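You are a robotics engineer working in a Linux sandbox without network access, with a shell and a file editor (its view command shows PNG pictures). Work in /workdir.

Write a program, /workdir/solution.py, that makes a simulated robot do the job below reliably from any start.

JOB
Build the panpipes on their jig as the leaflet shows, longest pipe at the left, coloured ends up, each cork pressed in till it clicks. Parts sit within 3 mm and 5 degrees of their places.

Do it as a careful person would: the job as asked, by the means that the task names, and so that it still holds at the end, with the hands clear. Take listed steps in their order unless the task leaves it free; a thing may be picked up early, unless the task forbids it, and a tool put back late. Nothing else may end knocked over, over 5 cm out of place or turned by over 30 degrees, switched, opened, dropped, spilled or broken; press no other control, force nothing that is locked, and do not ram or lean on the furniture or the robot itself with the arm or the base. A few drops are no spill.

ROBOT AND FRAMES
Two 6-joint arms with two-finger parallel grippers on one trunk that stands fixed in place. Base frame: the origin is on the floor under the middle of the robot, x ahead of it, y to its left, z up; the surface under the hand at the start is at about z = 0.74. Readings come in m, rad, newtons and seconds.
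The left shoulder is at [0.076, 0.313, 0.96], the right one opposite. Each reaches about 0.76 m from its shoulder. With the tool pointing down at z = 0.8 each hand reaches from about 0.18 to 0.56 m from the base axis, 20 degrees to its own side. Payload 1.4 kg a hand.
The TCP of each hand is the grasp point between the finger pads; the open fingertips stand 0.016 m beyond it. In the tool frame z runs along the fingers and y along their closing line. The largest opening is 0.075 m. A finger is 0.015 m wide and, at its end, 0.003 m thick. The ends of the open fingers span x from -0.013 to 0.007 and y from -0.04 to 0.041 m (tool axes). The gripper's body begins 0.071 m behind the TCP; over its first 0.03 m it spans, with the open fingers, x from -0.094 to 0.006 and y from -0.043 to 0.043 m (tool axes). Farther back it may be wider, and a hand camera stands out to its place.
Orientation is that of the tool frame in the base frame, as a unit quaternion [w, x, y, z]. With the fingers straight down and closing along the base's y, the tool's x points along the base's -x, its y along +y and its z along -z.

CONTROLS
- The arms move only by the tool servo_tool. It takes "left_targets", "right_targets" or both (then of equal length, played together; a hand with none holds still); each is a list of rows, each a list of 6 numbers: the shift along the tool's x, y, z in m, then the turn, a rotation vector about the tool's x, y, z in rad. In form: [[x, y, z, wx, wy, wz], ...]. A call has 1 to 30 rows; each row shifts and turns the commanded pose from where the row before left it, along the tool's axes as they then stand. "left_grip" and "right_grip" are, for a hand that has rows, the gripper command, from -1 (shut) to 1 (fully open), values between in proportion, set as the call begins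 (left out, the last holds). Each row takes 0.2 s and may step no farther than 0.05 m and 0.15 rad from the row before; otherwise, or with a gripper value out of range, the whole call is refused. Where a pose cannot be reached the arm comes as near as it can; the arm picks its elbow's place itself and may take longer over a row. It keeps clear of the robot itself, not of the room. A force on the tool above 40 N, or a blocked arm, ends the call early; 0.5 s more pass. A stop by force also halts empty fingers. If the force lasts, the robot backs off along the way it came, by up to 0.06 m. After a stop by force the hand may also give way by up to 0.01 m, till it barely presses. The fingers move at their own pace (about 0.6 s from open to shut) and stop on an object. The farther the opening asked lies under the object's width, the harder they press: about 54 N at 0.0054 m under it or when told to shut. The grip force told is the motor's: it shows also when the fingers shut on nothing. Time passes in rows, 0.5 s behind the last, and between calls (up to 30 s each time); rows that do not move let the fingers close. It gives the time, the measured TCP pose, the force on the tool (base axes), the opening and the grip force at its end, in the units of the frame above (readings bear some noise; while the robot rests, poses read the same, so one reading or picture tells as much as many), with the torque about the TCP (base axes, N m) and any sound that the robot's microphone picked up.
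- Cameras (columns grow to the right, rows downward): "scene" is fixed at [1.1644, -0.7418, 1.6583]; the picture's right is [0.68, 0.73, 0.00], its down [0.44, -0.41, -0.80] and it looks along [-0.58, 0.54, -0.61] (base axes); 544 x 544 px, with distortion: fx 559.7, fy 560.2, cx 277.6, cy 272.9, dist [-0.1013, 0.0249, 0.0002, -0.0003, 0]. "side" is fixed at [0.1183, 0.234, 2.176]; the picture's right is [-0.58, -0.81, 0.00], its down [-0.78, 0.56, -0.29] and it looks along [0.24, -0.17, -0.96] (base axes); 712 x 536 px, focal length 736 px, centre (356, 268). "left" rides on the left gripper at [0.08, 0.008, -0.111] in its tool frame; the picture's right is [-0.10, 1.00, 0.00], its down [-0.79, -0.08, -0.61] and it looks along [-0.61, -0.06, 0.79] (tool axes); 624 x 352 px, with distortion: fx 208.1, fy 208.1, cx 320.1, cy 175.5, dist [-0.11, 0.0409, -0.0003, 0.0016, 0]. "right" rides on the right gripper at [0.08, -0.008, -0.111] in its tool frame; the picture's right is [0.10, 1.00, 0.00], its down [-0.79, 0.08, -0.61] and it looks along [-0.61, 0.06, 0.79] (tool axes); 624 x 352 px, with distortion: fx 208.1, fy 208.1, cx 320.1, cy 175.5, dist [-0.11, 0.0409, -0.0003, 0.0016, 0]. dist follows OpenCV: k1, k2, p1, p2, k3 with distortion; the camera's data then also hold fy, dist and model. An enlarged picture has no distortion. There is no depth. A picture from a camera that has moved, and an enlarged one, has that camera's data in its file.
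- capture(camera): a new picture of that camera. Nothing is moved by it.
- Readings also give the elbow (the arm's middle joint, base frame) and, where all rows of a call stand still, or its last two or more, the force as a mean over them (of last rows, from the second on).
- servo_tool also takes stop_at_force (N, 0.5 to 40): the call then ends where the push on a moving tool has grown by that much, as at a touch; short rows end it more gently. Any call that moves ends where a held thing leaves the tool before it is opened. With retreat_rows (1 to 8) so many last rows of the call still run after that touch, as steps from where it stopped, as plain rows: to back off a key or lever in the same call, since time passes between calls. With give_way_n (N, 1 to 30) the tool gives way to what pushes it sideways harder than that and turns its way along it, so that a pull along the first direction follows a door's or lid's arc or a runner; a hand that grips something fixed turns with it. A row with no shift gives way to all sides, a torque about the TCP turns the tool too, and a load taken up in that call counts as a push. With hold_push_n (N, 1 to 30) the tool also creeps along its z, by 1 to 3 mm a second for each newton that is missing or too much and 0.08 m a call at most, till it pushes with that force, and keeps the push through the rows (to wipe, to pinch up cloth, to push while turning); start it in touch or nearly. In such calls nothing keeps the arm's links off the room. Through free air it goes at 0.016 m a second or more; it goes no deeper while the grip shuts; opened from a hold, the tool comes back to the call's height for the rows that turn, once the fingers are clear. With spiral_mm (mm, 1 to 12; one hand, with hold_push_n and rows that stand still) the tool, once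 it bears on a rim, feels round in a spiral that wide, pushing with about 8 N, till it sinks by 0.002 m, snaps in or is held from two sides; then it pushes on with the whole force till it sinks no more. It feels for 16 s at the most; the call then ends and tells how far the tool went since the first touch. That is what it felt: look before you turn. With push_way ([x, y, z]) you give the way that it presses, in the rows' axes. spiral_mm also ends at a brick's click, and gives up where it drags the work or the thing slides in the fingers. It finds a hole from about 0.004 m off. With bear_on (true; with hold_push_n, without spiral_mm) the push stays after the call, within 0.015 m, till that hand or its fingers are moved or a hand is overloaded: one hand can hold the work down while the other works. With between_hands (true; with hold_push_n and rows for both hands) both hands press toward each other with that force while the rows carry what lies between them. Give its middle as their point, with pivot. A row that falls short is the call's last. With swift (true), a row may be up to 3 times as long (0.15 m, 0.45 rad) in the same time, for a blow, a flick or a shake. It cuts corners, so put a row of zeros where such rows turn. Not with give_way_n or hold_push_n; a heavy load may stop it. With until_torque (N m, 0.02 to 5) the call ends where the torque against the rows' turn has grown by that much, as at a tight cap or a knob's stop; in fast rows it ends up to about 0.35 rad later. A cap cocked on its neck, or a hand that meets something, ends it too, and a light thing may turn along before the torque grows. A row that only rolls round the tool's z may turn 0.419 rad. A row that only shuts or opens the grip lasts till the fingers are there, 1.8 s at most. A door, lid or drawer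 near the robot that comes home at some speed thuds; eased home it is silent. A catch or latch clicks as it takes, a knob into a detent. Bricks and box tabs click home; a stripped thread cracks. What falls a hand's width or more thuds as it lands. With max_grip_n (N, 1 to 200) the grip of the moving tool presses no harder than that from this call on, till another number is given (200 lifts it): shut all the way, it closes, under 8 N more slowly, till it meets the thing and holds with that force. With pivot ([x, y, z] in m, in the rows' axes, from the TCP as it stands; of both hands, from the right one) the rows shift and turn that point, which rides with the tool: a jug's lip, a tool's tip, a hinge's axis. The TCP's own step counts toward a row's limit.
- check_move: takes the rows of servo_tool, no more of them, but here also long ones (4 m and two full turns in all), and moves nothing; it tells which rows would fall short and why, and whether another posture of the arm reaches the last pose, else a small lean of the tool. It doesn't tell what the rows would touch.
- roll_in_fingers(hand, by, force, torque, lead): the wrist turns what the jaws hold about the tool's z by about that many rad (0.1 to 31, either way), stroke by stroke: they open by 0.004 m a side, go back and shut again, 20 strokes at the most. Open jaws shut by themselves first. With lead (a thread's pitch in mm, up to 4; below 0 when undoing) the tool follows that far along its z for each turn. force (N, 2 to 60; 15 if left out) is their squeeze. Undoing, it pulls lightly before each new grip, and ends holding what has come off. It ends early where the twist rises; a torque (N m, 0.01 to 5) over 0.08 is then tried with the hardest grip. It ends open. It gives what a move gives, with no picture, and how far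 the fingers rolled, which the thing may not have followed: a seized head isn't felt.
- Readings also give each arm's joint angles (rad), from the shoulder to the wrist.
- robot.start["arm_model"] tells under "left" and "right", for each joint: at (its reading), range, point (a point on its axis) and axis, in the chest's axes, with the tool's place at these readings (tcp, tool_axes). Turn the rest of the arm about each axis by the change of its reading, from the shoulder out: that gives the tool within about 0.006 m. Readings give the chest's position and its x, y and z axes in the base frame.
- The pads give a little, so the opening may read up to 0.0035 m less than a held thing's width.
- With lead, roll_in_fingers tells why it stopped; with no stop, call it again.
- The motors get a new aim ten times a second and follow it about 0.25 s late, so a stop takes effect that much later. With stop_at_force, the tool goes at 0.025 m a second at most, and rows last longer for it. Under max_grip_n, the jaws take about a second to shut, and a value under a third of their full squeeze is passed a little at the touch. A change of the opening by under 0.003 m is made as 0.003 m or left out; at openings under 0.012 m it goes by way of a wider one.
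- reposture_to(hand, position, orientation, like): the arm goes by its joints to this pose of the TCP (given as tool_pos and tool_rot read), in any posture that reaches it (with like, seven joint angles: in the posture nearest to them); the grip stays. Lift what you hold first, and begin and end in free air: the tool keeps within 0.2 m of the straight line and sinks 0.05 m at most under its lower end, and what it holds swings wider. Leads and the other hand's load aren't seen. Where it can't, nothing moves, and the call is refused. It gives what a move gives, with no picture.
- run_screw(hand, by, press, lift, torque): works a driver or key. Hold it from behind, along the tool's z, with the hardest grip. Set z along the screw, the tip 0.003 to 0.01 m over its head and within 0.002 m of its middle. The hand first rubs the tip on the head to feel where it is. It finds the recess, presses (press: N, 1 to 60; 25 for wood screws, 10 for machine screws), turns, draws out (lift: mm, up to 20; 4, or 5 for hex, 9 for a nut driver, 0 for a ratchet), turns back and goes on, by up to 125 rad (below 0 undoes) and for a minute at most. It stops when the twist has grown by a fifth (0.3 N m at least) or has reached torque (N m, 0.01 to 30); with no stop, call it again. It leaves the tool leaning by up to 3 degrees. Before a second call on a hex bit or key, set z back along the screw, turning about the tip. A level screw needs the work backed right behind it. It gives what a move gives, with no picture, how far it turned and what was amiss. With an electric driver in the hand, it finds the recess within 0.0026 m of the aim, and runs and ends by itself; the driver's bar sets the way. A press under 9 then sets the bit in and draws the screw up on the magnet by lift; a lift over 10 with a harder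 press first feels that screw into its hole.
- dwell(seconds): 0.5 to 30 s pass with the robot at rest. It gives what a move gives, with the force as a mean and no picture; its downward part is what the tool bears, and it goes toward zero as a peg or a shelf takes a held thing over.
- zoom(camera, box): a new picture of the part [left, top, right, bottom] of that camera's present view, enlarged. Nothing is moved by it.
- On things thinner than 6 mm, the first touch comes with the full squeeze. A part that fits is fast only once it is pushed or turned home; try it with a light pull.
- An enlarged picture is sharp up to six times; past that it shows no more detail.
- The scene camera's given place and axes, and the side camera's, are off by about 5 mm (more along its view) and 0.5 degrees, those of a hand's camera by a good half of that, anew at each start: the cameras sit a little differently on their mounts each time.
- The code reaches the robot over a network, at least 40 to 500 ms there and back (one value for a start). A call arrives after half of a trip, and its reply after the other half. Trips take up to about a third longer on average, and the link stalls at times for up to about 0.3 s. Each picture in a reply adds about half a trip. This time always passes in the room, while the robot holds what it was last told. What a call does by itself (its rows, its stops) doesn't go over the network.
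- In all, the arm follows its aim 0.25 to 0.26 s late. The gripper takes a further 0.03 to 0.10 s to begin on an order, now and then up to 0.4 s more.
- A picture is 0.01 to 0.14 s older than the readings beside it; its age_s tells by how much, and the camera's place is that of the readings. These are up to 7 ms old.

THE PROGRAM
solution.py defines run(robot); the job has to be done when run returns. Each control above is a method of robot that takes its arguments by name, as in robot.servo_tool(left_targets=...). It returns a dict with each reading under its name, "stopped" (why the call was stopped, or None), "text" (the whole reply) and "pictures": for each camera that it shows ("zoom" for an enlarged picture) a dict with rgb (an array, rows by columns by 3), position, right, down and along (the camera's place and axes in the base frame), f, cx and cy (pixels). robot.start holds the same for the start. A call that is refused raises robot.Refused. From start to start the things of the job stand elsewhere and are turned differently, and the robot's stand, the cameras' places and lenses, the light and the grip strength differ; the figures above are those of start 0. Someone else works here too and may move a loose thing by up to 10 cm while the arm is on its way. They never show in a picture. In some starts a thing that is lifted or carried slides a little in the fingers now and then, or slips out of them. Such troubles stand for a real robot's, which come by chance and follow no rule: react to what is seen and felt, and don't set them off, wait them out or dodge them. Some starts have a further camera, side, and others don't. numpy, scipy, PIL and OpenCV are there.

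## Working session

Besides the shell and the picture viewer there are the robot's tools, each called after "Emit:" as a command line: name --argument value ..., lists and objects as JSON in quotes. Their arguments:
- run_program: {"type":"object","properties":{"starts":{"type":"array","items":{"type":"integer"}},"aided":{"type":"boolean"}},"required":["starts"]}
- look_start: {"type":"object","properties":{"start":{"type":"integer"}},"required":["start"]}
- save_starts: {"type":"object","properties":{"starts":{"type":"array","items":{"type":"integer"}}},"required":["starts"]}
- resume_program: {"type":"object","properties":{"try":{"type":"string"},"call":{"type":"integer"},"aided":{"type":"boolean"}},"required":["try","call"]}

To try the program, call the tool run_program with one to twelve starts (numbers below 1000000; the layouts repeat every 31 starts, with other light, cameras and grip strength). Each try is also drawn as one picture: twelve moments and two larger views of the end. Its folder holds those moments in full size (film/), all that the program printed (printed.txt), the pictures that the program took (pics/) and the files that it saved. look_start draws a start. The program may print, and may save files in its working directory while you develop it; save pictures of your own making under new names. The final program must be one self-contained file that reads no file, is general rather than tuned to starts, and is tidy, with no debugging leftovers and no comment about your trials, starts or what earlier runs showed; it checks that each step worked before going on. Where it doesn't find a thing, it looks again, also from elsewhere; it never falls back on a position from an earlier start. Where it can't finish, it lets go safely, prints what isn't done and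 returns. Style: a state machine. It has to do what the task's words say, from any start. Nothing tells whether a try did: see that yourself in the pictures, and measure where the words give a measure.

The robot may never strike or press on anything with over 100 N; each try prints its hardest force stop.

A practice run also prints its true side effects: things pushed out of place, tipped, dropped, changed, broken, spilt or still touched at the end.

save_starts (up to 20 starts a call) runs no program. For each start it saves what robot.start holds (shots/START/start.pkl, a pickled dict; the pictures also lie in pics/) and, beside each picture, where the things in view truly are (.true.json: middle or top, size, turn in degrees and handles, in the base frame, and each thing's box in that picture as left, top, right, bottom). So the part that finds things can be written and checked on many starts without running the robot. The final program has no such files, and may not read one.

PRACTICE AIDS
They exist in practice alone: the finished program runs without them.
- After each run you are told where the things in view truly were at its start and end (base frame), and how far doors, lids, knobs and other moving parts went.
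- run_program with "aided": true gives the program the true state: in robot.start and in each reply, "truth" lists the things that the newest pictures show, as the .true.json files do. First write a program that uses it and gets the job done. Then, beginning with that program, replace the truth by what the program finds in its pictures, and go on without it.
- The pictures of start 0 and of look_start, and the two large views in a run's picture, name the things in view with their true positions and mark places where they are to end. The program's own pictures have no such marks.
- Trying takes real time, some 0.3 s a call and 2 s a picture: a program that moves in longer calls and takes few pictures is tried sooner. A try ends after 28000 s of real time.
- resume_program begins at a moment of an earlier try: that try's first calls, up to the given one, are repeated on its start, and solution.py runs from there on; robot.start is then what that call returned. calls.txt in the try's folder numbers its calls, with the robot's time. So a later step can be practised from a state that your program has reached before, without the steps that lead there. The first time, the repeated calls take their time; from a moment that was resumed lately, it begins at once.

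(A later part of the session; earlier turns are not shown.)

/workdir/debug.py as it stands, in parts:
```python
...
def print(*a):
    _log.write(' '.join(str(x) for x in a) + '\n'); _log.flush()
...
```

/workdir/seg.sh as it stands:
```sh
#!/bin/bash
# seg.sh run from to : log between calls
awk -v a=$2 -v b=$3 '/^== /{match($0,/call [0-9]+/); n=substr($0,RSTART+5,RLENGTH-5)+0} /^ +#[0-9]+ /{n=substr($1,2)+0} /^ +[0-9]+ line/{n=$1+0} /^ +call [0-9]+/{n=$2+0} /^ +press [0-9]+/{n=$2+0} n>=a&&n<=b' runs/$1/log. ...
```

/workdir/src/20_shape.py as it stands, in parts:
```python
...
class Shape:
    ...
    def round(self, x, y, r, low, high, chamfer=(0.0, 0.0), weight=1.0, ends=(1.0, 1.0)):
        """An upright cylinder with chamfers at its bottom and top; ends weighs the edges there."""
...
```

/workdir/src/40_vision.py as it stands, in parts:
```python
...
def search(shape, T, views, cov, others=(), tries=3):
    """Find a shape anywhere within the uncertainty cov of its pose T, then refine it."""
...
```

```bash
cd /workdir && for a in "142 296 309" "144 290 303" "145 292 305" "169 320 332"; do set -- $a; echo "--- $1"; ./seg.sh 043_start$1 $2 $3 130 | grep -v "^ #.* \(jig\|plain\|pipe [1-5]\)"; done
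```

```text
--- 142
 #297 pipe 6 0.79/90 [1.9 -14.1 -2.3 -5.0 -0.7 -0.3]
 #298 pipe 6 0.99/33 [0.1 -3.5 0.7 -3.0 -0.1 -0.1]
 follow pipe 6 True [1.8 -16.3 -1.8 -7.8 -0.8 -0.0]
 gate 30: part vs seat [-10.3 -21.5 48.6] turn [-5.69 5.04 -0.63]
 holding h40/t68 watcher at [311.2 174.5 855.4]
== insert (call 298, 632s) mem 189/344
 299 line h=36.0 err [ 0.3 -0.8 0.2] turn [-0.13 -0.21 -0. ] F [0. 0.1 1.4] gap 17
 #300 pipe 6 0.69/77 [0.3 0.2 0.2 0.1 -0.0 -0.0]
 #301 pipe 6 0.94/25 [0.0 -0.7 0.2 -0.4 -0.0 -0.1]
 gate 30: part vs seat [ 0.1 -1. 36.6] turn [-0.38 -0.04 -0.08]
 302 line h=32.5 err [-0.3 -1.2 -1. ] turn [-0.41 0.05 -0.05] F [-0.3 -1.1 1.7] gap 17
 303 line h=32.5 err [-0. -0.3 -0.6] turn [-0.42 -0.13 0.05] F [ 0.1 -0.8 0.7] gap 17
 304 line h=29.0 err [0.7 0.4 0.1] turn [-0.08 -0.21 0.09] F [ 0.1 0.1 -0.3] gap 17
 305 line h=26.0 err [1.2 1.4 1.9] turn [ 0.19 -0.45 0.18] F [-0.4 -1.4 1.8] gap 17
 306 line h=24.5 err [2.4 2. 3.2] turn [ 0.5 -0.86 0.11] F [-0.2 0.9 1.8] gap 17
 #307 pipe 6 0.64/72 [0.1 -0.1 0.1 -0.0 0.0 -0.0]
 #308 pipe 6 0.92/26 [0.1 -2.3 0.2 -1.2 -0.0 -0.2]
 follow pipe 6 True [0.1 -1.2 0.1 -1.0 -0.0 0.0]
 gate 30: part vs seat [ 1.2 1.2 28.1] turn [-0.11 -0.09 0.08]
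 309 line h=18.1 err [5.2 4.8 9.2] turn [ 1.25 -1.89 0.26] F [-2. -1.5 4.3] gap 17
!! MISHAP the pipe 6 sticks on its way down
== recover (call 309, 651s) mem 189/344
--- 144
 #291 pipe 6 0.71/31 [0.1 0.1 -0.2 0.0 -0.1 0.0]
 #292 pipe 6 0.87/52 [0.3 -0.0 0.5 -0.1 -0.1 -0.0]
 #291 pipe 7 0.71/69 [-0.1 0.2 -0.0 0.0 -0.0 0.0]
 #292 pipe 7 0.76/30 [-1.0 -1.1 0.1 -0.5 0.6 -0.1]
 gate 30: part vs seat [ 0. -10.6 49.1] turn [-0.73 0.04 -0.36]
 holding h70/t59 watcher at [249.7 74.9 832.7]
== insert (call 292, 689s) mem 207/294
 293 line h=36.0 err [ 1.3 -0.4 -0.8] turn [-0.16 -0.04 -0.14] F [-0.4 -1.3 0.8] gap 17
 294 line h=36.0 err [ 0.9 0.1 -0.4] turn [-0.12 -0.02 -0.01] F [ 0.4 -0.4 0.7] gap 17
 295 line h=36.0 err [-0.4 -0.7 -0.8] turn [-0.15 -0.16 -0.02] F [ 1.8 0.7 -1.1] gap 17
 #296 pipe 6 0.86/21 [-0.1 -0.2 0.2 -0.0 -0.0 -0.0]
 #297 pipe 6 0.87/51 [0.2 0.0 0.2 -0.0 -0.0 -0.0]
 #296 pipe 7 0.65/67 [0.1 0.1 -0.0 0.2 -0.1 -0.0]
 #297 pipe 7 0.86/39 [-0.1 -0.2 0.0 -0.3 0.3 -0.0]
 gate 30: part vs seat [-0.9 -0.4 34.8] turn [-0.33 -0.12 0.07]
 298 line h=32.5 err [ 0.2 -0.2 1.1] turn [-0.28 -0.27 -0.07] F [0. 0.4 1.8] gap 17
 299 line h=29.0 err [0.6 0.2 0. ] turn [ 0.02 -0.18 0.1 ] F [-0.1 0.2 1.3] gap 17
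 300 line h=26.0 err [ 1.2 -0.1 1.1] turn [ 0.1 -0.16 -0.33] F [-0.9 -0.5 1.9] gap 17
 #301 pipe 6 0.85/16 [-0.0 0.1 -0.2 -0.0 -0.1 0.0]
 #302 pipe 6 0.87/51 [0.1 -0.0 0.1 -0.0 -0.0 -0.0]
 #301 pipe 7 0.67/67 [-0.0 0.1 0.0 0.1 0.0 0.0]
 #302 pipe 7 0.85/44 [-0.1 -0.2 -0.1 -0.2 0.2 -0.0]
 gate 30: part vs seat [ 0.7 0.3 27.8] turn [ 0.02 -0.12 -0.09]
 303 line h=17.8 err [2. 4.3 3.7] turn [ 0.9 -0.42 0.38] F [1. 1.3 1.3] gap 17
!! MISHAP the pipe 7 sticks on its way down
== recover (call 303, 707s) mem 207/294
--- 145
 #292 pipe 6 0.71/41 [0.2 0.9 -0.6 0.2 -0.1 0.0]
 #293 pipe 6 0.97/52 [0.6 -0.1 0.5 0.2 -0.1 -0.0]
 #292 pipe 7 0.69/68 [0.1 0.1 0.0 0.3 -0.0 -0.0]
 #293 pipe 7 0.97/40 [-0.8 -1.4 0.3 -0.8 0.4 0.0]
 gate 30: part vs seat [ 2.7 -10.2 48.2] turn [-0.68 -0.01 -0.07]
 holding h79/t60 watcher at [235.4 3. 864.2]
== insert (call 293, 632s) mem 196/551
 294 line h=36.0 err [3. 1.4 1.8] turn [ 0.28 -0.46 -0.07] F [ 0.1 -0.1 0.9] gap 17
 295 line h=36.0 err [-0.2 -0. -0.5] turn [-0.07 0.12 0.14] F [-1.2 -0.6 -0.1] gap 17
 #296 pipe 6 0.74/23 [0.2 0.3 0.1 0.1 -0.1 0.0]
 #297 pipe 6 0.99/52 [0.2 0.0 0.2 0.1 -0.1 -0.0]
 #296 pipe 7 0.74/64 [-0.1 0.3 -0.2 0.0 0.1 0.0]
 #297 pipe 7 1.00/45 [-0.2 -0.4 0.2 -0.0 -0.0 -0.0]
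 gate 30: part vs seat [-0.8 -0.2 34.9] turn [-0.1 0.25 0.16]
 298 line h=32.5 err [ 0.3 1.1 -0.2] turn [ 0.27 -0.19 0.26] F [-0.7 -0.3 0.7] gap 17
 299 line h=32.5 err [-0.1 0.1 -0.5] turn [ 0.28 -0.11 0.14] F [ 0.6 0.6 -0.2] gap 17
 300 line h=29.0 err [ 0.2 -0.1 0.4] turn [ 0.17 -0.07 0.13] F [-3.1 -1. 0.5] gap 17
 301 line h=26.0 err [0.2 0.2 1.3] turn [ 0.25 -0.01 0.06] F [ 0.6 -0.6 2.1] gap 17
 302 line h=24.5 err [0.2 1.6 2.5] turn [0.56 0.03 0.26] F [-3.1 -2. 2.3] gap 17
 #303 pipe 6 0.81/16 [-0.2 0.2 -0.3 0.0 -0.0 0.0]
 #304 pipe 6 0.98/54 [0.2 -0.0 0.2 0.0 -0.1 -0.0]
 #303 pipe 7 0.70/64 [-0.3 0.5 0.0 0.1 -0.1 0.1]
 #304 pipe 7 1.00/50 [-0.8 -1.4 0.4 -0.6 0.4 -0.0]
 gate 30: part vs seat [ 0.1 0.9 28. ] turn [0.19 0.02 0.38]
 305 line h=18.0 err [1.9 4.5 6.5] turn [ 1.12 -0.53 0.62] F [-0.9 0.4 1.9] gap 17
!! MISHAP the pipe 7 sticks on its way down
== recover (call 305, 650s) mem 196/551
--- 169
 320 line h=36.0 err [-0.8 0.5 0.4] turn [-0.01 0.04 0.22] F [-2.3 -1.7 0.1] gap 17
 321 line h=36.0 err [-0.6 0.4 -0.3] turn [0.01 0.12 0.33] F [-0.5 0.2 0.6] gap 17
 #322 pipe 6 0.76/31 [-0.1 0.1 0.1 0.1 0.2 -0.0]
 #323 pipe 6 0.95/115 [0.4 -0.1 0.1 -0.1 -0.3 -0.0]
 #322 pipe 7 0.89/77 [0.1 0.1 -0.1 0.1 0.0 -0.0]
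 #323 pipe 7 0.97/50 [-0.1 -0.1 0.1 -0.0 0.2 -0.0]
 gate 30: part vs seat [-1.1 0.5 35.7] turn [-0.1 0.19 0.35]
 324 line h=32.5 err [-0.8 -0.4 0.7] turn [-0.21 0.16 0.24] F [-0.4 0.4 -0.2] gap 17
 325 line h=32.5 err [ 0.5 -0.3 -2.2] turn [-0.06 -0.25 0.1 ] F [ 1.5 1.1 -0.7] gap 17
 326 line h=32.5 err [-0.2 0.1 -1.4] turn [ 0.06 -0.21 0.25] F [ 2.4 2. -0.3] gap 17
 327 line h=29.0 err [-0.3 0.3 1.5] turn [ 0.14 -0.22 0.21] F [-2.2 -1.3 -0.4] gap 17
 328 line h=26.0 err [0.2 0.4 2.2] turn [-0. -0.06 0.22] F [-2.7 -1.8 0.6] gap 17
 329 line h=24.5 err [0.8 0.5 3.1] turn [-0.01 -0.2 0.25] F [ 1.2 -0.2 2.4] gap 17
 #330 pipe 6 0.72/26 [-0.5 0.3 0.1 0.1 -0.1 0.0]
 #331 pipe 6 0.95/115 [0.3 -0.0 0.1 -0.0 -0.2 -0.0]
 #330 pipe 7 0.90/77 [0.1 0.1 -0.1 0.1 -0.0 0.0]
 #331 pipe 7 0.94/57 [-0.3 -0.2 0.1 -0.0 0.2 -0.0]
 gate 30: part vs seat [ 1. 0.6 28. ] turn [-0.04 -0.06 0.26]
 332 line h=18.0 err [1.5 5. 8.4] turn [ 1.07 -0.36 0.56] F [-0.5 -1. 6.9] gap 17
!! MISHAP the pipe 7 sticks on its way down
== recover (call 332, 685s) mem 199/239
```

```bash
cd /workdir && cat > t24.py <<'E'
import re,glob,sys,numpy as np
def vec(s): return np.array([float(x) for x in s.split()])
for pat in sys.argv[1:]:
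    rows={}
    for f in sorted(glob.glob(f'runs/{pat}_*/log.txt')):
        m=None
        for l in open(f):
            if l.startswith('##'): m=l
            if 'line h=' in l and m and 'pipe' in m.split('at')[0] and '-> jig' in m:
                h=re.search(r'h=([-\d.]+)',l).group(1)
                if h in('36.0','32.5','29.0','26.0','24.5'):
                    rows.setdefault(('right' if 'right' in m else 'left',h),[]).append(vec(re.search(r'err \[(.*?)\]',l).group(1)))
    for k in sorted(rows,reverse=True):
        if k[0]=='right': print(pat,k,len(rows[k]),np.mean(rows[k],0).round(2),np.std(rows[k],0).round(2))
E
python3 t24.py '0[34][09]' '04[12]' 043; cat retries.py | head -30; python3 retries.py 041 042 043 2>&1 | tail -20
```

```text
0[34][09] ('right', '36.0') 133 [ 0.02 -0.26 -0.52] [0.79 0.6  0.77]
0[34][09] ('right', '32.5') 104 [-0.13 -0.04  0.16] [0.57 0.47 0.85]
0[34][09] ('right', '29.0') 66 [-0.06 -0.03  0.35] [0.51 0.46 0.58]
0[34][09] ('right', '26.0') 65 [0.13 0.24 0.91] [0.47 0.54 0.75]
0[34][09] ('right', '24.5') 13 [0.25 0.8  1.65] [0.65 0.96 1.15]
04[12] ('right', '36.0') 75 [ 0.26 -0.03 -0.27] [0.81 0.66 0.82]
04[12] ('right', '32.5') 68 [-0.1   0.03  0.03] [0.65 0.54 0.88]
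04[12] ('right', '29.0') 40 [-0.25  0.04  0.1 ] [0.55 0.42 0.59]
04[12] ('right', '26.0') 40 [0.   0.19 0.64] [0.49 0.43 0.83]
04[12] ('right', '24.5') 12 [0.18 0.56 1.41] [0.38 0.78 0.74]
043 ('right', '36.0') 65 [ 0.02 -0.19 -0.25] [1.05 0.59 0.7 ]
043 ('right', '32.5') 56 [-0.22  0.07 -0.42] [0.52 0.56 0.77]
043 ('right', '29.0') 29 [-0.02  0.15  0.4 ] [0.56 0.32 0.7 ]
043 ('right', '26.0') 29 [0.23 0.38 0.89] [0.45 0.44 0.82]
043 ('right', '24.5') 12 [0.52 1.03 2.2 ] [0.81 0.82 1.01]
import sys,re,glob
for d in sorted(sum([glob.glob(f'runs/{a}*') for a in sys.argv[1:]],[])):
    cur=None; out=[]
    for l in open(d+'/log.txt'):
        if l.startswith('##'): cur=dict(name=l[3:].split(' at ')[0], to=l.split('-> ')[1].split(' [')[0], gates=0, hold='', call=None); out.append(cur)
        elif cur is None: continue
        elif l.startswith('== insert') and cur['call'] is None: cur['call']=re.search(r'call (\d+)',l)[1]
        elif l.startswith('  gate'): cur['gates']+=1
        elif l.startswith('   holding'): cur['hold']+=l.split()[1]+' '
    print(d[5:], '; '.join(f"{c['name']}>{c['to']} @{c['call']} x{(c['gates']-1)/2-(7 if 'strap' in c['name'] else 0):.0f} {c['hold']}" for c in out if c['gates']>(17 if 'strap' in c['name'] else 3)))
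041_start113 plain band>jig @33 x3 h87/t15 ; cork>pipe 2 @576 x3 h107/t55 
041_start114 plain band>jig @28 x2 h-90/t25 
041_start115 plain band>jig @32 x2 h89/t43 
041_start116 plain band>jig @63 x2 h91/t35 
042_start117 plain band>jig @29 x2 h-89/t25 ; strap band>jig @356 x2 h90/t46 
042_start118 plain band>jig @30 x2 h88/t35 
042_start119 plain band>jig @28 x2 h-91/t14 
042_start120 plain band>jig @27 x2 h-90/t14 
042_start121 plain band>jig @52 x2 h-88/t16 ; strap band>jig @417 x2 h91/t50 
042_start122 plain band>jig @29 x2 h90/t25 
042_start123 plain band>jig @32 x3 h89/t35 ; strap band>jig @405 x2 h90/t43 
042_start138 plain band>jig @32 x2 h-92/t43 
043_start125 plain band>jig @29 x2 h90/t14 
043_start140 plain band>jig @36 x3 h-90/t15 
043_start142 plain band>jig @48 x4 h-90/t15 ; pipe 6>jig @298 x3 h40/t68 h61/t81 ; pipe 8>pipe stand @395 x7 h-30/t1 h110/t1 h-110/t1 h50/t2 h-70/t3 
043_start143 plain band>jig @35 x2 h89/t35 
043_start144 plain band>jig @31 x2 h90/t15 ; pipe 7>jig @292 x2 h70/t59 h90/t60 
043_start145 plain band>jig @31 x2 h-90/t25 ; pipe 7>jig @293 x2 h79/t60 h110/t60 
043_start149 plain band>jig @46 x2 h90/t35 ; pipe 7>jig @308 x2 h60/t45 
043_start169 plain band>jig @32 x2 h-90/t34 ; pipe 6>jig @263 x2 h70/t45 h110/t46 ; pipe 7>jig @319 x2 h80/t45 h110/t45 
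```

```bash
cd /workdir && cat src/75_world*
```

```text
# ---------------------------------------------------------------- the table and what is seen on it

ON_TABLE = spread((40, 40, 0.15), (0.08, 0.08, 8))
TURNED = spread((4, 4, 1), (0.3, 0.3, 8))
SEATED = spread((0.35, 0.35, 0.15), (0.25, 0.25, 0.1))
FALLEN_IN = spread((2, 2, 4), (3, 3, 1.5))
BAD_FIT, POOR_FIT, GOOD_FIT, SURE_FIT = 0.35, 0.45, 0.55, 0.7


def around(point, margin=0.13):
    """The region (x0, x1, y0, y1) round a point."""
    return point[0] - margin, point[0] + margin, point[1] - margin, point[1] + margin


def regions_round(point):
    """The regions on the table that lie diagonally next to a point."""
    return [around(point[:2] + step) for step in itertools.product((-0.12, 0.12), repeat=2) if point[0] + step[0] > NEAR_EDGE]


def corners_of(region, height=0.0):
    return np.array(list(itertools.product(region[:2], region[2:], (TABLE, TABLE + height))))


def is_borne(shape, T, bodies):
    """Whether the table or the bodies bear a shape under its middle, or on both sides of it."""
    centres = apply(T, shape.balls[:, :3])
    gaps = np.minimum(ball_gaps(shape, raised(T, -0.002)[None], bodies)[0], centres[:, 2] - shape.balls[:, 3] - TABLE)
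    feet = (centres - centres.mean(0))[gaps < 0.002, :2]
    return (feet @ feet.T).min(initial=1.0) < 0.01 ** 2


class World:
    """The arms and the things, with the means to find and to measure them."""

    def __init__(self, robot):
        self.belief, self.heard = Belief(), collections.Counter()
        self.left, self.right = self.arms = [Arm(robot, hand, self.belief, self.heard) for hand in HANDS]
        self.jig = Thing("jig", JIG, range(-24, 25, 4))
        self.stand = Thing("pipe stand", STAND, range(-88, 89, 4))
        self.block = Thing("cork block", BLOCK, range(-44, 45, 4))
        self.leaflet = Thing("leaflet", LEAFLET, range(-28, 29, 4), [spins(EY, LEAFLET_LEAN)], 0.008)
        self.plain, self.strap = new_band("plain band", PLAIN_BAND), new_band("strap band", STRAP_BAND)
        self.pipes, self.corks = [new_pipe(k) for k in range(8)], [new_cork() for _ in range(8)]
        self.parts = [self.plain] + self.pipes + [self.strap] + self.corks
        self.things = [self.jig, self.stand, self.block, self.leaflet] + self.parts

        pegs = [(0, peg_offset(k), JIG_TOP) for k in range(8)]
        self.stand_pegs = [socket(self.stand, (x, y, STAND_TOP), STAND_PEG) for x, y in STAND_PEGS]
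        self.jig_pegs = [socket(self.jig, peg, PEG_TOP - JIG_TOP) for peg in pegs]
        self.holes = [socket(self.block, (x, y, BLOCK_TOP), CORK_STEM, CORK_STEM) for x, y in BLOCK_HOLES]
        self.mouths = [socket(pipe, (0, 0, length), CORK_STEM, CORK_STEM, True) for pipe, length in zip(self.pipes, PIPE_LENGTHS)]
        self.homes = {pipe: [socket(self.jig, peg, PEG_TOP - JIG_TOP, final=True)] for pipe, peg in zip(self.pipes, pegs)}
        self.homes[self.plain] = [band_pocket(self.jig)]
        self.homes[self.strap] = [strap_posts(self.jig), strap_posts(self.jig, (13, 6), 0.6), strap_posts(self.jig, (25, 14, 8), 1.2)]
        for pipe, peg in zip(self.pipes, self.stand_pegs):
            self.seat(pipe, peg)

    def other(self, arm):
        return self.right if arm is self.left else self.left

    def bodies(self, *without):
        return [(t.shape, t.pose) for t in self.things if t.known and t not in without]

    def space(self, arm, gaps=(), without=(), alone=False, more=()):
        """The arm's free space as things are, or alone: with the other arm out of the way and no load."""
        bodies = self.bodies(arm.load, *without) + FIXED_BODIES + list(more) + ([] if alone else self.other(arm).bodies())
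        carried = (arm.load.shape, arm.load.local) if arm.load and not alone else None
        return Space(arm.chain, bodies, gaps or [arm.gap], carried, arm.shunned)

    def put(self, thing, parent, local, cov):
        thing.parent, thing.local, thing.berth = parent, local, None
        self.belief.restart(thing, cov)

    def put_on_table(self, thing, T, cov=ON_TABLE):
        self.put(thing, None, T, level_spread(cov, T))

    def seat(self, part, berth):
        self.put(part, berth.base, berth.seat, SEATED)
        part.berth = berth

    def forget(self, thing):
        if thing.known:
            thing.last_seen = thing.middle
        thing.parent = thing.local = thing.berth = None

    def is_free(self, berth):
        """Whether a peg or a hole is known and has no round part in it."""
        return berth.base.known and not any(p.parent is berth.base and p.known and norm(p.local[:3, 3] - berth.seat[:3, 3]) < 0.008
                                            for p in self.pipes + self.corks)

    def looks_of(self, thing):
        """The shape by which a thing is seen, and the bodies that may hide it."""
        if thing is not self.stand:
            return thing.shape, self.bodies(thing)
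        riders = [k for k, pipe in enumerate(self.pipes) if pipe.berth is self.stand_pegs[k]]
        return make_stand(tuple(riders)), self.bodies(thing, *[self.pipes[k] for k in riders])

    def doubt(self, view, frame, shape):
        """How a frame's pose in a view depends on the errors, and its covariance with the picture's own."""
        slopes, cov = self.belief.relation(frame, view.update().frame)
        middle = (shape.low + shape.high) / 2
        blur = 0.06 + 0.15 * norm(apply(frame.pose, middle) - view.pose[:3, 3]) / view.f / MM
        turn = blur * MM / norm(shape.high - middle) / DEG
        return slopes, cov + carry_spread(spread(blur, turn), shift(middle))

    def picture(self, arm, points, margin=0.01):
        return arm.picture(points, margin, lambda: [(hand_shape(arm.gap), arm.pose)] + self.other(arm).bodies(fine=True))

    def measure(self, view, thing, least=GOOD_FIT):
        """Fit a known thing in a view, and believe the fit if it is good."""
        return self.fit_frame(view, thing, *self.looks_of(thing), least)

    def fit_frame(self, view, frame, shape, others, least):
        slopes, cov = self.doubt(view, frame, shape)
        fit = search(shape, frame.pose, [view], cov, others)
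        fit.accepted = fit.reaches(least)
        if fit:
            self.belief.absorb(slopes, cov, to_step(inv(frame.pose) @ fit.pose), fit.cov)
        return fit

    def in_sight(self, view, thing):
        """How much of a thing's outline should show in a view."""
        shape, others = self.looks_of(thing)
        return Outline(view.update(), shape, thing.pose, others).weights.sum()

    def measure_all(self, view, things):
        """Measure things that stand still. If the plainest of them isn't where it should be, doubt the arm's reading."""
        known = (thing for thing in things if thing.known)
        for k, thing in enumerate(sorted(known, key=lambda t: -self.in_sight(view, t) * (2 if t is self.jig else 1))):
            fit = self.measure(view, thing)
            if k == 0 and fit.share < SURE_FIT and fit.seen > 3 * ENOUGH_SEEN:
                play = view.frame.parent.parent
                if self.catch_up([view], thing, play, [(8 * Arm.PLAY, SURE_FIT, 0.1), (30 * Arm.PLAY, SURE_FIT, 0.15)]):
                    self.measure(view, thing)

    def catch_up(self, views, thing, mover, trials):
        """If a thing fits clearly better after a move of the frame mover, believe that move, and tell so.

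        A trial is: the move's covariance, the share at which it isn't needed, and the gain in share that it must bring.
        """
        shape, others = self.looks_of(thing)
        slopes, cov = [self.doubt(view, thing, shape) for view in views][0]
        best, used = search(shape, thing.pose, views, cov, others), None
        for slack, enough, gain in trials:
            if best.share < enough:
                wider = cov + carry_spread(slack, inv(thing.pose) @ mover.pose)
                moved = search(shape, thing.pose, views, wider, others)
                step = to_step(inv(thing.pose) @ moved.pose)
                likely = mover is not thing or step @ np.linalg.solve(wider, step) < 4 ** 2
                if likely and moved.reaches(max(GOOD_FIT, best.share + gain)):
                    best, used = moved, (slack, wider)
        if used:
            self.belief.loosen(mover, used[0])
            self.belief.absorb(slopes, used[1], to_step(inv(thing.pose) @ best.pose), 4 * best.cov)
        return bool(used)

    def follow(self, views, thing, slacks, worst=BAD_FIT):
        """Measure a thing that may have moved by one of the slacks. Tells whether the views agree on where it is."""
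        self.catch_up(views, thing, thing, zip(slacks, (0.9, 0.65), (0.05, 0.15)))
        fits = [self.measure(view, thing, POOR_FIT) for view in views]
        return any(fits) and not any(fit.seen > ENOUGH_SEEN and fit.share < worst for fit in fits)

    def turn_round(self, view, part):
        """If a part on the table fits the view clearly better end for end, believe that, and tell so."""
        poses = shift(part.middle) @ HALF_TURNS @ shift(-part.middle) @ part.pose
        same, turned = (search(part.shape, T, [view.update()], level_spread(TURNED, T), self.bodies(part)) for T in poses)
        better = turned.reaches(max(SURE_FIT, same.share + 0.1))
        if better:
            self.put_on_table(part, turned.pose, TURNED / 4)
        return better

    def landmarks(self, berth):
        """The things that show where a berth is."""
        if berth.base in (self.stand, self.block):
            return [berth.base]
        near = [part for part in self.pipes + self.corks if part.placed and norm((part.middle - berth.pose[:3, 3])[:2]) < 0.03]
        return [self.jig] + ([pipe for pipe in self.pipes if pipe.placed] if berth in self.homes[self.strap] else near)

    def measure_fingers(self, view, arm):
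        bare = copy.copy(view)
        bare.blinds = list
        return self.fit_frame(bare, arm.tool, hand_shape(arm.gap), self.bodies(), SURE_FIT)

    def find(self, view, thing, region):
        """Look for a thing that rests on the table somewhere in the region."""
        shape, others = self.looks_of(thing)
        middle, trials = (shape.low + shape.high) / 2, []
        poses = [T for stances in thing.stances() for T in sweep(shape, stances, [view.update()], region, thing.step, 4, others)]
        for T in (T for T in poses if thing not in self.parts or is_borne(shape, T, others)):
            self.put_on_table(thing, T)
            cov = self.doubt(view, thing, shape)[1]
            across = linalg.null_space((middle - apply(inv(T), view.pose[:3, 3]))[None]).T @ adjoint(shift(-middle))[:3]
            near = cov - cov @ across.T @ np.linalg.inv(across @ cov @ across.T + thing.step ** 2 * np.eye(2)) @ across @ cov
            rough = search(shape, T, [view], near, others)
            trials.append((refine(shape, rough.pose, [view], cov, others, anchor=T, widths=(1.2, 0.9)), T))
        thing.local = None
        trials = [(fit, T) for fit, T in trials if gaps_to(shape, fit.pose[None], others)[0] > -OVERLAP
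                  and view.shows(apply(fit.pose, shape.edges[:, :3]), others).mean() > 0.3]
        fit, T = max(trials, key=lambda trial: trial[0].merit, default=(Fit(None, None), None))
        if fit.merit < GOOD_FIT:
            return False
        self.put_on_table(thing, T)
        slopes, cov = self.doubt(view, thing, shape)
        self.belief.absorb(slopes, cov, to_step(inv(T) @ fit.pose), fit.cov)
        return True

    def locate(self, view, things, region):
        """Look for those of some like things that aren't known: at their free berths, and on the table."""
        missing = [thing for thing in things if not thing.known]
        berths = (self.holes if things[0] in self.corks else self.stand_pegs + self.jig_pegs if things[0] in self.pipes
                  else self.homes.get(things[0], [])[:1])
        for berth in berths:
            if missing and self.is_free(berth):
                self.put(missing[0], berth.base, berth.seat, FALLEN_IN) if berth.final else self.seat(missing[0], berth)
                if self.measure(view, missing[0], least=SURE_FIT):
                    missing.pop(0)
                else:
                    missing[0].parent = missing[0].local = missing[0].berth = None
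        return all(self.find(view, thing, region) for thing in missing)

    def vantage(self, arm, points, subjects=(), distance=0.2, working=None):
        """A free pose from which the arm's camera sees the points.

        If the other arm is working its way to a pose, the view is to be free of it then too, and across its own view.
        """
        count, target, other = 2500, points.mean(0), self.other(arm)
        space = self.space(arm, more=other.bodies(T=working))
        in_the_way = self.bodies(*subjects) + other.bodies(True) + other.bodies(True, working)
        options = []
        for wanted in (7, 8, 9, 10, 11, 12):
            heading = yaw_of(target - arm_base(arm.hand)) + RANDOM.uniform(-110, 110, count) * DEG
            dip, off, roll = (RANDOM.uniform(low, high, count) * DEG for low, high in ((10, 80), (8, 20), (-50, 50)))
            away = distance * RANDOM.uniform(0.9, 2.0, count)
            sight = spins(EZ, heading) @ spins(EY, dip)
            poses = sight @ spins(EX, roll) @ spins(EY, off - np.pi / 2) @ pose(TOOL_DOWN)
            eyes = target - away[:, None] * sight[:, :3, 0]
            poses[:, :3, 3] = eyes - poses[:, :3, :3] @ arm.camera.local[:3, 3]
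            costs = space.cost(poses, upward(0), wanted=FAR, least=0.018) + 3 * away / distance
            if working is not None:
                costs += 8 * (sight[:, :3, 0] @ unit(target - other.camera.pose[:3, 3])) ** 2
            for T in arm.shunned:
                costs += 2 * np.maximum(sight[:, :3, 0] @ unit(target - (T @ arm.camera.local)[:3, 3]), 0) ** 8
            options += [(costs[k] + 8 * hidden(points, eyes[k], in_the_way, 2 * MM).mean(), poses[k])
                        for k in np.argsort(costs)[:120] if np.isfinite(costs[k])]
            if any(cost < wanted for cost, _ in options):
                break
        if not options:
            raise Mishap(f"the {arm.hand} arm finds no place to look from")
        return min(options, key=lambda option: option[0])[1]
```

```bash
cd /workdir && cat ov.py | head -30; ls runs/043_start142/pics | sed -n '1,3p'; ls runs/043_start142 | head -8; python3 ov.py 43s142 399 405 437 458
```

```text
import sys,cv2,numpy as np,glob,os
ims=[]
for n in sys.argv[1:]:
    if 's' in n:
        a,b=n.split('s'); run=f'/workdir/runs/{int(a):03d}_start{b}'; continue
    f=f'{run}/o{int(n):04d}.jpg'
    ims.append(cv2.imread(f) if os.path.exists(f) else np.zeros((352,624,3),np.uint8))
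ims=[cv2.resize(i,(624,352)) for i in ims]
if len(ims)%2: ims.append(ims[0]*0)
cv2.imwrite('/workdir/v/ov.png',np.vstack([np.hstack(ims[i:i+2]) for i in range(0,len(ims),2)]))
000_left.json
000_left.png
000_right.json
calls.txt
ck0010.pkl
ck0011.pkl
ck0026.pkl
ck0027.pkl
ck0033.pkl
ck0044.pkl
ck0048.pkl
```

View /workdir/v/ov.png

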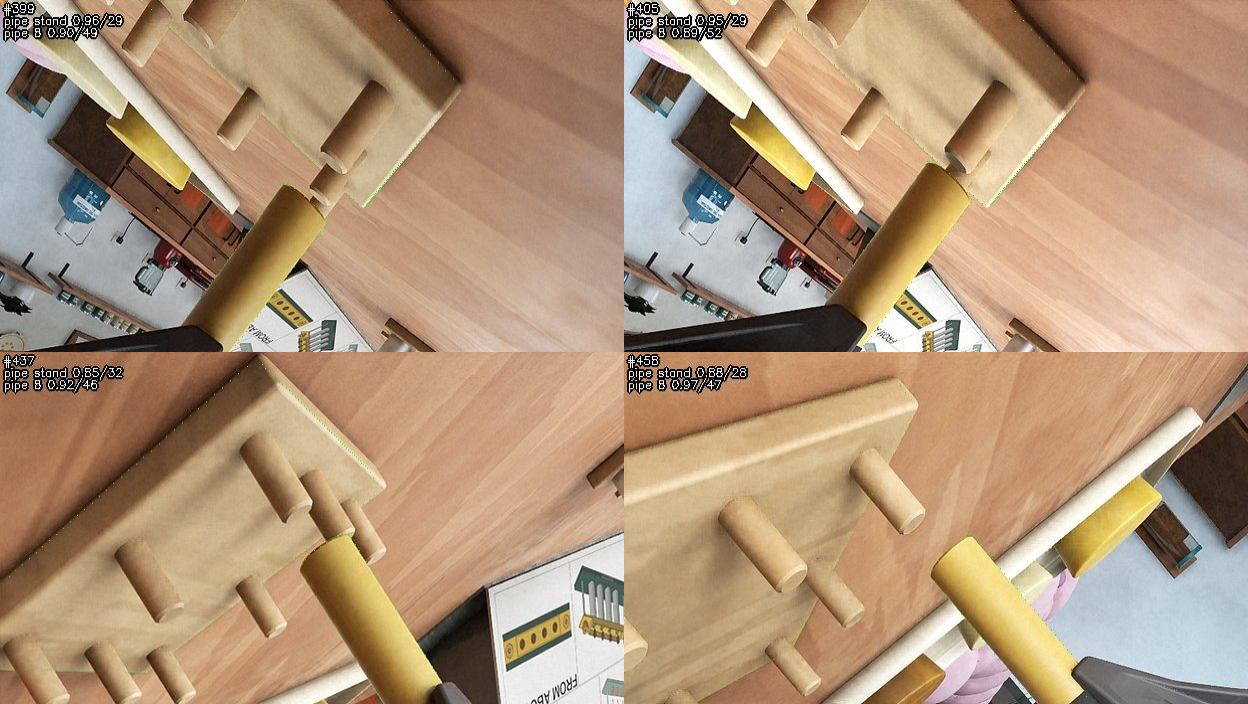

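```bash
cd /workdir && cat debug.py restore.py; cat src/20_shape* | sed -n 1,140p
```

```text
# ================= development hooks (not part of the final program)
import time as _time, pickle as _pickle, os as _os, builtins as _b, traceback as _tb
np.set_printoptions(precision=2, suppress=True, linewidth=200)
DBG = dict(n=0, view=None, items=[], notes=[], calls=0, t0=_time.time(), log=[], events=[])
_log = open('log.txt', 'w')
def print(*a):
    _log.write(' '.join(str(x) for x in a) + '\n'); _log.flush()
def _mem():
    import resource
def mm(v): return np.round(np.asarray(v) * 1000, 1)
def fmt(step): return '[' + ' '.join(f'{v:.1f}' for v in np.r_[step[:3] / MM, step[3:] / DEG]) + ']'
def desc(T): return f"h{yaw_of(np.cross(T[:3,1],EZ))/DEG:.0f}/t{np.arccos(np.clip(-T[2,2],-1,1))/DEG:.0f}"
def _flush():
    view = DBG['view']
    if view is None: return
    im = view.rgb[:, :, ::-1].copy()
    for pixels, good in DBG['items']:
        q = np.round(pixels).astype(int); im[q[:, 1], q[:, 0]] = (0, 255, 0) if good else (0, 0, 255)
    for k, t in enumerate([f"#{view.number}"] + DBG['notes']):
        cv2.putText(im, t, (3, 12 + 12 * k), 0, 0.38, (0, 0, 0), 3); cv2.putText(im, t, (3, 12 + 12 * k), 0, 0.38, (255, 255, 255), 1)
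    cv2.imwrite(f"o{view.number:04d}.jpg", im, [1, 85])
_SEEN = {}
def _note(view, name, shape, fit, good, others, before=None):
    items, notes = _SEEN.setdefault(view.number, ([], []))
    for old in [n for n in _SEEN if n < view.number - 6]: del _SEEN[old]
    DBG.update(view=view, items=items, notes=notes)
    if fit is None or fit.seen == 0: return
    DBG['items'].append((Outline(view, shape, fit.pose, others, limit=3000).pixels, good))
    step = fmt(to_step(inv(before) @ fit.pose)) if before is not None else ''
    step += ' sd' + fmt(np.sqrt(np.diag(fit.cov)))
    DBG['notes'].append(f"{name} {fit.share:.2f}/{fit.seen:.0f}")
    if (name != 'fingers' or not good) and not (name == 'cork' and fit.share < 0.3 and DBG['job'].state in ('count_corks', 'search')): print(f"   #{view.number} {name} {fit.share:.2f}/{fit.seen:.0f} {'' if good else 'BAD '}{step}")
    _flush()
def _hook():
    picture, fit_frame, find, servo, follow, advance, line, watch = Arm.picture, World.fit_frame, World.find, Arm.servo, World.follow, Job.advance, Arm.line, Job.watch
    def picture2(self, *a, **k):
        view = picture(self, *a, **k); DBG['calls'] += 1; view.number = DBG['calls']; return view
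    def fit_frame2(self, view, frame, shape, others, *a, **k):
        frozen = copy.copy(view.update()); before = frame.pose
        fit = fit_frame(self, view, frame, shape, others, *a, **k)
        _note(frozen, getattr(frame, 'name', 'fingers'), shape, fit, bool(fit), others, before); return fit
    def follow2(self, views, thing, *a, **k):
        before = thing.local; good = follow(self, views, thing, *a, **k); step = to_step(inv(before) @ thing.local)
        if not good or norm(step[:3]) > 0.001 or norm(step[3:]) > 1.5 * DEG: print('   follow', thing.name, good, fmt(step))
        return good
    catch_up = World.catch_up
    def catch_up2(self, views, thing, mover, trials):
        before = mover.pose; moved = catch_up(self, views, thing, mover, trials)
        if moved and mover is not thing: print('   ARM JUMP', fmt(to_step(inv(before) @ mover.pose)))
        return moved
    World.catch_up = catch_up2
    def find2(self, view, thing, *a, **k):
        frozen = copy.copy(view.update()); shape, others = self.looks_of(thing); t = _time.time()
        good = find(self, view, thing, *a, **k)
        fit = refine(shape, thing.pose, [view.update()], spread(0.1, 0.1), others, widths=(0.9,)) if good else None
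        _note(copy.copy(view), 'find ' + thing.name, shape, fit, good, others)
        if good: print('      at', mm(thing.middle), f'yaw {yaw_of(thing.pose[:3, 2 if thing in self.corks + self.pipes else 0]) / DEG:.0f} {_time.time() - t:.1f}s')
        return good
    def servo2(self, aims, *a, **k):
        before = self.reply
        try: servo(self, aims, *a, **k)
        finally:
            if self.reply is not before:
                DBG['calls'] += 1
                DBG['log'].append(dict(n=DBG['calls'], hand=self.hand, aim=self.aim, read=self.read, rows=len(aims), how=k, force=self.force, torque=np.array(self.reply[self.hand + '_ft_torque']), joints=self.reply[self.hand + '_joint angles'], gap=self.gap, clock=self.reply['clock'], true=self.pose, stopped=self.reply['stopped'], lead=self.lead.copy(), state=DBG['job'].state))
                odd = [l for l in self.reply['text'].splitlines() if not l.startswith(('clock', 'left_', 'right_', 'chest', 'stops so far', 'left joints allow', 'right joints allow'))]
                if odd: print('   call', DBG['calls'], 'TEXT', odd)
                job = DBG['job']
                if job.state == 'press' and self.force[2] > 2: print('     press', DBG['calls'], 'at', mm(self.pose[:3, 3]), 'force', self.force, 'lag', (joint_angles(self.hand, self.aim)[0] - self.chain.read_q) / DEG)
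    def line2(self, T, stride=0.008, point=(0, 0, 0), **k):
        line(self, T, stride, point, **k); job = DBG['job']
        if job.state in ('insert', 'grasp', 'approach', 'press'):
            h = f"h={(T @ job.move.part.local)[2, 3] / MM - job.seat_pose()[2, 3] / MM:.1f}" if job.state == 'insert' else ''
            print('    ', DBG['calls'], 'line', h, 'err', mm(apply(self.pose, point) - apply(T, point)), 'turn', rot_vector(self.pose[:3, :3] @ T[:3, :3].T) / DEG, 'F', self.force, 'gap', self.gap)
    def watch2(self, passage, **k):
        watch(self, passage, **k); m = self.marks(passage)
        print(f'  gate {passage.height / MM:.0f}: part vs seat', mm(apply(self.move.part.pose, m) - apply(self.seat_pose(), m)).ravel(), 'turn', rot_vector(self.move.part.pose[:3, :3] @ self.seat_pose()[:3, :3].T) / DEG)
    def advance2(self):
        DBG['job'] = self; state, trouble = self.state, self.trouble; self.trouble = None
        if state in ('choose', 'carry', 'insert', 'press', 'recover'): checkpoint(self)
        print(f"== {state} (call {DBG['calls']}, {_time.time() - DBG['t0']:.0f}s) mem {_mem()}")
        advance(self)
        mishap = self.trouble; self.trouble = mishap or trouble
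        if mishap: print('!! MISHAP', self.trouble); DBG['events'].append(f"{DBG['calls']} {state}: {self.trouble[:90]}")
        if self.state == 'search': DBG['events'].append(f"{DBG['calls']} search {self.sought.name}")
        if self.state == 'approach':
            m = self.move; print(f"## {m.part.name} at {mm(m.part.middle)} cost {m.cost:.1f} {m.arm.hand} w{m.grips.width:.0f} {desc(m.part.pose @ m.hold)} -> {m.berth.base.name if m.berth.base else 'table'} {mm(m.berth.pose[:3, 3])} {m.berth.price or ''}{'' if m.berth.final else 'DETOUR'}")
        if state == 'carry' and self.state == 'insert': print('   holding', desc(self.move.arm.pose), 'watcher at', mm(self.world.other(self.move.arm).camera.pose[:3, 3]))
        if state == 'release' and self.move.part.berth: print('   sits', mm(misplacement(self.move.part, self.move.part.berth)[0]))
        if globals().get('STOP') and STOP(self): checkpoint(self); self.state = None
    Arm.picture, World.fit_frame, World.find, Arm.servo, World.follow, Job.advance, Arm.line, Job.watch = picture2, fit_frame2, find2, servo2, follow2, advance2, line2, watch2
_hook()
def _named():
    named = {k: v for k, v in globals().items() if isinstance(v, Shape) or isinstance(v, type) and v.__module__ == Shape.__module__ or k in ('Move', 'Gate')}
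    named.update({f'pipe{k}': v for k, v in enumerate(PIPES)})
    return named
def checkpoint(job):
    ids = {id(v): k for k, v in _named().items()}; robot = job.world.left.robot
    class P(_pickle.Pickler):
        def persistent_id(self, o):
            if o is robot: return 'robot'
            if o is job.refused: return 'refused'
            if isinstance(o, View): return 'lens' + ('left' if o is job.world.left.lens else 'right')
            if isinstance(o, dict) and 'pictures' in o and o['pictures']: return ('reply', {k: v for k, v in o.items() if k != 'pictures'})
            if isinstance(o, Grips): return ('grips', o.width, len(o.prices))
            return ids.get(id(o))
    with open(f"ck{DBG['calls']:04d}.pkl", 'wb') as f: P(f).dump((job, DBG['calls']))
    if not _os.path.exists('lens.pkl'): _pickle.dump({'lens' + a.hand: {k: v for k, v in vars(a.lens).items() if k != 'rgb'} for a in job.world.arms}, open('lens.pkl', 'wb'))
RESTORE
_run = run
def run(robot):
    try:
        if globals().get('RESUME'):
            job = restore(RESUME, robot)
            while job.state: job.advance()
            print(job.trouble, job.undone())
        else: _run(robot)
    except Exception: print(_tb.format_exc()); _b.print(_tb.format_exc()[-600:])
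    finally:
        _pickle.dump(DBG['log'], open('log.pkl', 'wb'))
        _b.print(f"calls {DBG['calls']} real {_time.time() - DBG['t0']:.0f}s cpu {_time.process_time():.0f}s mem {_mem()} open {len(DBG['job'].open_steps())} clicked {sum(c.clicked for c in DBG['job'].world.corks)} unseen {[p.name for p in DBG['job'].unseen]}", *DBG['events'][:14], sep='\n')
def restore(path, robot):
    import pickle, os
    named = {k: v for k, v in globals().items() if isinstance(v, (Shape, type))}
    named.update({f'pipe{k}': v for k, v in enumerate(PIPES)}); named.update(robot=robot, refused=getattr(robot, 'Refused', KeyError), grips=None)
    for k, v in pickle.load(open(os.path.dirname(path) + '/lens.pkl', 'rb')).items(): named[k] = View.__new__(View); vars(named[k]).update(v)
    class U(pickle.Unpickler):
        def persistent_load(self, k): return (k[1] if k[0] == 'reply' else k) if isinstance(k, tuple) else named[k]
    job, calls = U(open(path, 'rb')).load(); w = job.world
    if 'DBG' in globals(): DBG['calls'] = calls
    old = job.move.part.grips if job.move and job.move.part else []
    for part, fresh in zip(w.parts, [new_band('', PLAIN_BAND)] + [new_pipe(k) for k in range(8)] + [new_band('', STRAP_BAND)] + [new_cork()] * 8): part.grips, part.yaws, part.rests = fresh.grips, fresh.yaws, fresh.rests; part.presses = getattr(part, 'presses', 0)
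    if not hasattr(job, 'setbacks'): job.setbacks, job.least_left, job.counted, job.move = 0, np.inf, True, NO_MOVE
    if job.move.grips: job.move = job.move._replace(grips=job.move.part.grips[old.index(job.move.grips)])
    if not hasattr(job, 'unseen'):
        job.unseen = []
        for b in w.stand_pegs + w.jig_pegs + w.holes + w.mouths + list(w.homes.values()):
            b.price = 0; b.gates = [gate(g.height / MM, g.marks / MM, g[2][1] / MM) for g in b.gates]
        w.homes = {p: [b] for p, b in w.homes.items()}; w.homes[w.strap] += [strap_posts(w.jig, (13, 6), 0.6), strap_posts(w.jig, (25, 14, 8), 1.2)]
        job.steps = [(p, w.homes[p[0]] if p[0] in w.homes else [b]) for p, b in job.steps]
        if job.move.berth and job.move.berth.lying: job.move.berth.gates = (NO_GATE,)
    for t, yaws in ((w.jig, range(-24, 25, 4)), (w.stand, range(-88, 89, 4)), (w.block, range(-44, 45, 4))): t.yaws, t.rests = yaws, [np.eye(4)]
    for t in w.things: vars(t).pop('stances', None)
    w.heard = collections.Counter(getattr(w, 'heard', ()))
    for arm in w.arms: arm.heard = w.heard; arm.goal = getattr(arm, 'goal', arm.read); arm.shunned = getattr(arm, 'shunned', []); arm.chain.correct(0 * arm.chain.errors)
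    return job


# ---------------------------------------------------------------- shapes

PAINTED = 2


class Shape:
    """A rigid thing: convex solids, balls that fill it, and samples of the edges that show in pictures.

    Sizes are given in mm. An edge sample is a row of: centre, tangent, the normals of the two faces
    that meet there, rounding radius, kind (+-1 for a cylinder's outline, or PAINTED), weight.
    tint weighs the logarithms of red, green and blue so that the thing stands out from the table by 1.
    A lathed shape is the same however it is spun about its z.
    """

    def __init__(self, step=2.5, tint=None, lathed=False):
        self.step, self.tint, self.freedoms = step, tint, np.r_[np.ones(5), not lathed]
        self.edges = np.zeros((0, 15))
        self.planes, self.first_plane = np.zeros((0, 4)), []
        self.solids = np.zeros((0, 7))
        self.balls = np.zeros((0, 4))
        self.low, self.high = np.full(3, np.inf), np.full(3, -np.inf)

    def _add_edges(self, centres, tangents, n1, n2, radius=0.0, kind=0, weight=1.0):
        if weight > 0:
            n = len(centres)
            vectors = [np.broadcast_to(v, (n, 3)) for v in (centres * MM, tangents, n1, n2)]
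            rows = np.hstack(vectors + [np.tile([radius * MM, kind, weight], (n, 1))])
            self.edges = np.vstack([self.edges, rows])

    def line(self, a, b, n1, n2, **how):
        a, b = np.asarray(a, float), np.asarray(b, float)
        n = max(1, int(norm(b - a) / self.step + 0.37))
        self._add_edges(a + np.outer((np.arange(n) + 0.5) / n, b - a), unit(b - a), n1, n2, **how)

    def print_on(self, corners, normal, weight=1.0):
        """A convex patch of another colour on a face."""
        corners = np.asarray(corners, float)
        for a, b in zip(corners, np.roll(corners, -1, 0)):
            inward = unit(np.cross(normal, b - a))
            inward *= np.sign(inward @ (corners.mean(0) - a))
            self.line(a, b, normal, inward, kind=PAINTED, weight=weight)

    def hull(self, corners):
        corners = np.asarray(corners, float) * MM
        planes = ConvexHull(corners).equations
        planes = planes[np.unique(planes.round(5), axis=0, return_index=True)[1]]
        self.first_plane.append(len(self.planes))
        self.planes = np.vstack([self.planes, planes])
        self.low, self.high = np.minimum(self.low, corners.min(0)), np.maximum(self.high, corners.max(0))
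        return self

    def box_edges(self, low, high, rounding, weight=(1, 1, 1), foot=0.4, hollow=False):
        """The edges of an upright box, or of the hollow of a sleeve; weight is by the edges' direction.

        The bottom edges, which lie in shade, count by the factor foot.
        """
        middle, half = (low + high) / 2, (high - low) / 2
        flip = np.array([-1, -1, 1]) if hollow else np.ones(3)
        inner = half - rounding * flip
        for k, s, t in itertools.product(range(2 if hollow else 3), (-1, 1), (-1, 1)):
            along, n1, n2 = np.eye(3)[k], s * np.eye(3)[k - 1], t * np.eye(3)[k - 2]
            centre = middle + (n1 + n2) * inner
            self.line(centre - along * (half - rounding), centre + along * (half - rounding), n1 * flip, n2 * flip,
                      radius=rounding, weight=weight[k] * (foot if min(n1[2], n2[2]) < 0 else 1))

    def box(self, low, high, rounding=0.0, weight=1.0, foot=0.4):
        low, high = np.minimum(low, high).astype(float), np.maximum(low, high).astype(float)
        middle, half = (low + high) / 2, (high - low) / 2
        self.box_edges(low, high, rounding, [weight] * 3, foot)
        self.solids = np.vstack([self.solids, np.r_[middle, half, 0] * MM])
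        return self.hull(middle + np.array(list(itertools.product((-1, 1), repeat=3))) * (half - 0.3 * rounding))

    def circle(self, x, y, z, r, n1=(0, 1), n2=(0, 1), weight=1.0):
        """A level circle; the faces' normals are given as (outward, upward)."""
        n = max(8, int(2 * np.pi * r / self.step + 0.37))
        turn = (np.arange(n) + 0.5) * 2 * np.pi / n
        out = np.c_[np.cos(turn), np.sin(turn), np.zeros(n)]
        self._add_edges(np.array([x, y, z]) + r * out, np.cross(EZ, out),
                        out * n1[0] + EZ * n1[1], out * n2[0] + EZ * n2[1], weight=weight)

    def round(self, x, y, r, low, high, chamfer=(0.0, 0.0), weight=1.0, ends=(1.0, 1.0)):
        """An upright cylinder with chamfers at its bottom and top; ends weighs the edges there."""
        for side in (-1, 1):
            self.line((x, y, low + chamfer[0]), (x, y, high - chamfer[1]), EZ, EZ, radius=r, kind=side, weight=weight)
        rings = []
        for z, c, up, w in zip((low, high), chamfer, (-1, 1), ends):
            slope = unit([1, up]) if c else (0, up)
            self.circle(x, y, z - up * c, r, (1, 0), slope, weight * w)
            if c:
                self.circle(x, y, z, r - c, slope, (0, up), weight * w)
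            rings.append((z - up * c / 2, r - 0.1))
        self.solids = np.vstack([self.solids, np.array([x, y, (low + high) / 2, 0, 0, (high - low) / 2, r]) * MM])
        turn = np.arange(16) * np.pi / 8
        return self.hull([(x + q * np.cos(a), y + q * np.sin(a), z) for z, q in rings for a in turn])

    def fill(self, low, high, radius, gap):
        """Balls that stand for a box (or a line) in clearance checks."""
        axes = [np.linspace(a, b, int(np.ceil(abs(b - a) / gap)) + 1) for a, b in zip(low, high)]
        centres = np.array(list(itertools.product(*axes)))
        self.balls = np.vstack([self.balls, np.c_[centres, np.full(len(centres), radius)] * MM])
        return self

    def corners(self):
        return np.array(list(itertools.product(*zip(self.low, self.high))))

    def outline(self, eye):
        """Edge points, tangents, outward directions (zero at creases), weights and which of them can show."""
        e = self.edges
        centre, tangent, n1, n2 = e[:, 0:3], e[:, 3:6], e[:, 6:9], e[:, 9:12]
        radius, kind, weight = e[:, 12:13], e[:, 13:14], e[:, 14]
        view = unit(eye - centre)
        facing = (n1 * view).sum(1)
        front1, front2 = facing > 0, (n2 * view).sum(1) > 0
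        across, bisector = unit(np.cross(tangent, view)), unit(n1 + n2)
        tube, painted = np.abs(kind[:, 0]) == 1, kind[:, 0] == PAINTED
        rim = ~painted & (tube | (front1 != front2))
        outward = across * np.where(tube[:, None], kind, np.sign((across * bisector).sum(1, keepdims=True)))
        points = centre + radius * np.where(rim[:, None], outward, bisector)
        crease = (kind[:, 0] == 0) & front1 & front2 & (radius[:, 0] < 1.3 * MM)
        weight = weight * np.where(painted, np.clip(3 * facing - 0.5, 0, 1), np.where(rim, 1, 0.35))
        outward = np.where(painted[:, None], n2, outward * rim[:, None])
        return points, tangent, outward, weight, rim | crease | (painted & (weight > 0))

    def hides(self, points, eye, margin):
        """Which points the solids, grown by margin, hide from the eye."""
        normals, offsets = self.planes[:, :3], self.planes[:, 3] - margin
        at_point, at_eye = points @ normals.T + offsets, eye @ normals.T + offsets
        cut = at_point / np.where(at_point == at_eye, 1e-12, at_point - at_eye)
        enter = np.maximum.reduceat(np.where(at_point > 0, np.where(at_eye > 0, 2, cut), 0), self.first_plane, 1)
        leave = np.minimum.reduceat(np.where((at_point <= 0) & (at_eye > 0), cut, 1), self.first_plane, 1)
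        return (enter < leave).any(1)

    def distance(self, points):
        """Each point's distance from the boxes and cylinders; negative inside."""
        beyond = np.abs(points[:, None] - self.solids[:, :3]) - self.solids[:, 3:6]
        x, y, z = beyond[..., 0], beyond[..., 1], beyond[..., 2]
        level = np.hypot(np.maximum(x, 0), np.maximum(y, 0)) + np.minimum(np.maximum(x, y), 0) - self.solids[:, 6]
        return (np.hypot(np.maximum(level, 0), np.maximum(z, 0)) + np.minimum(np.maximum(level, z), 0)).min(1)
```

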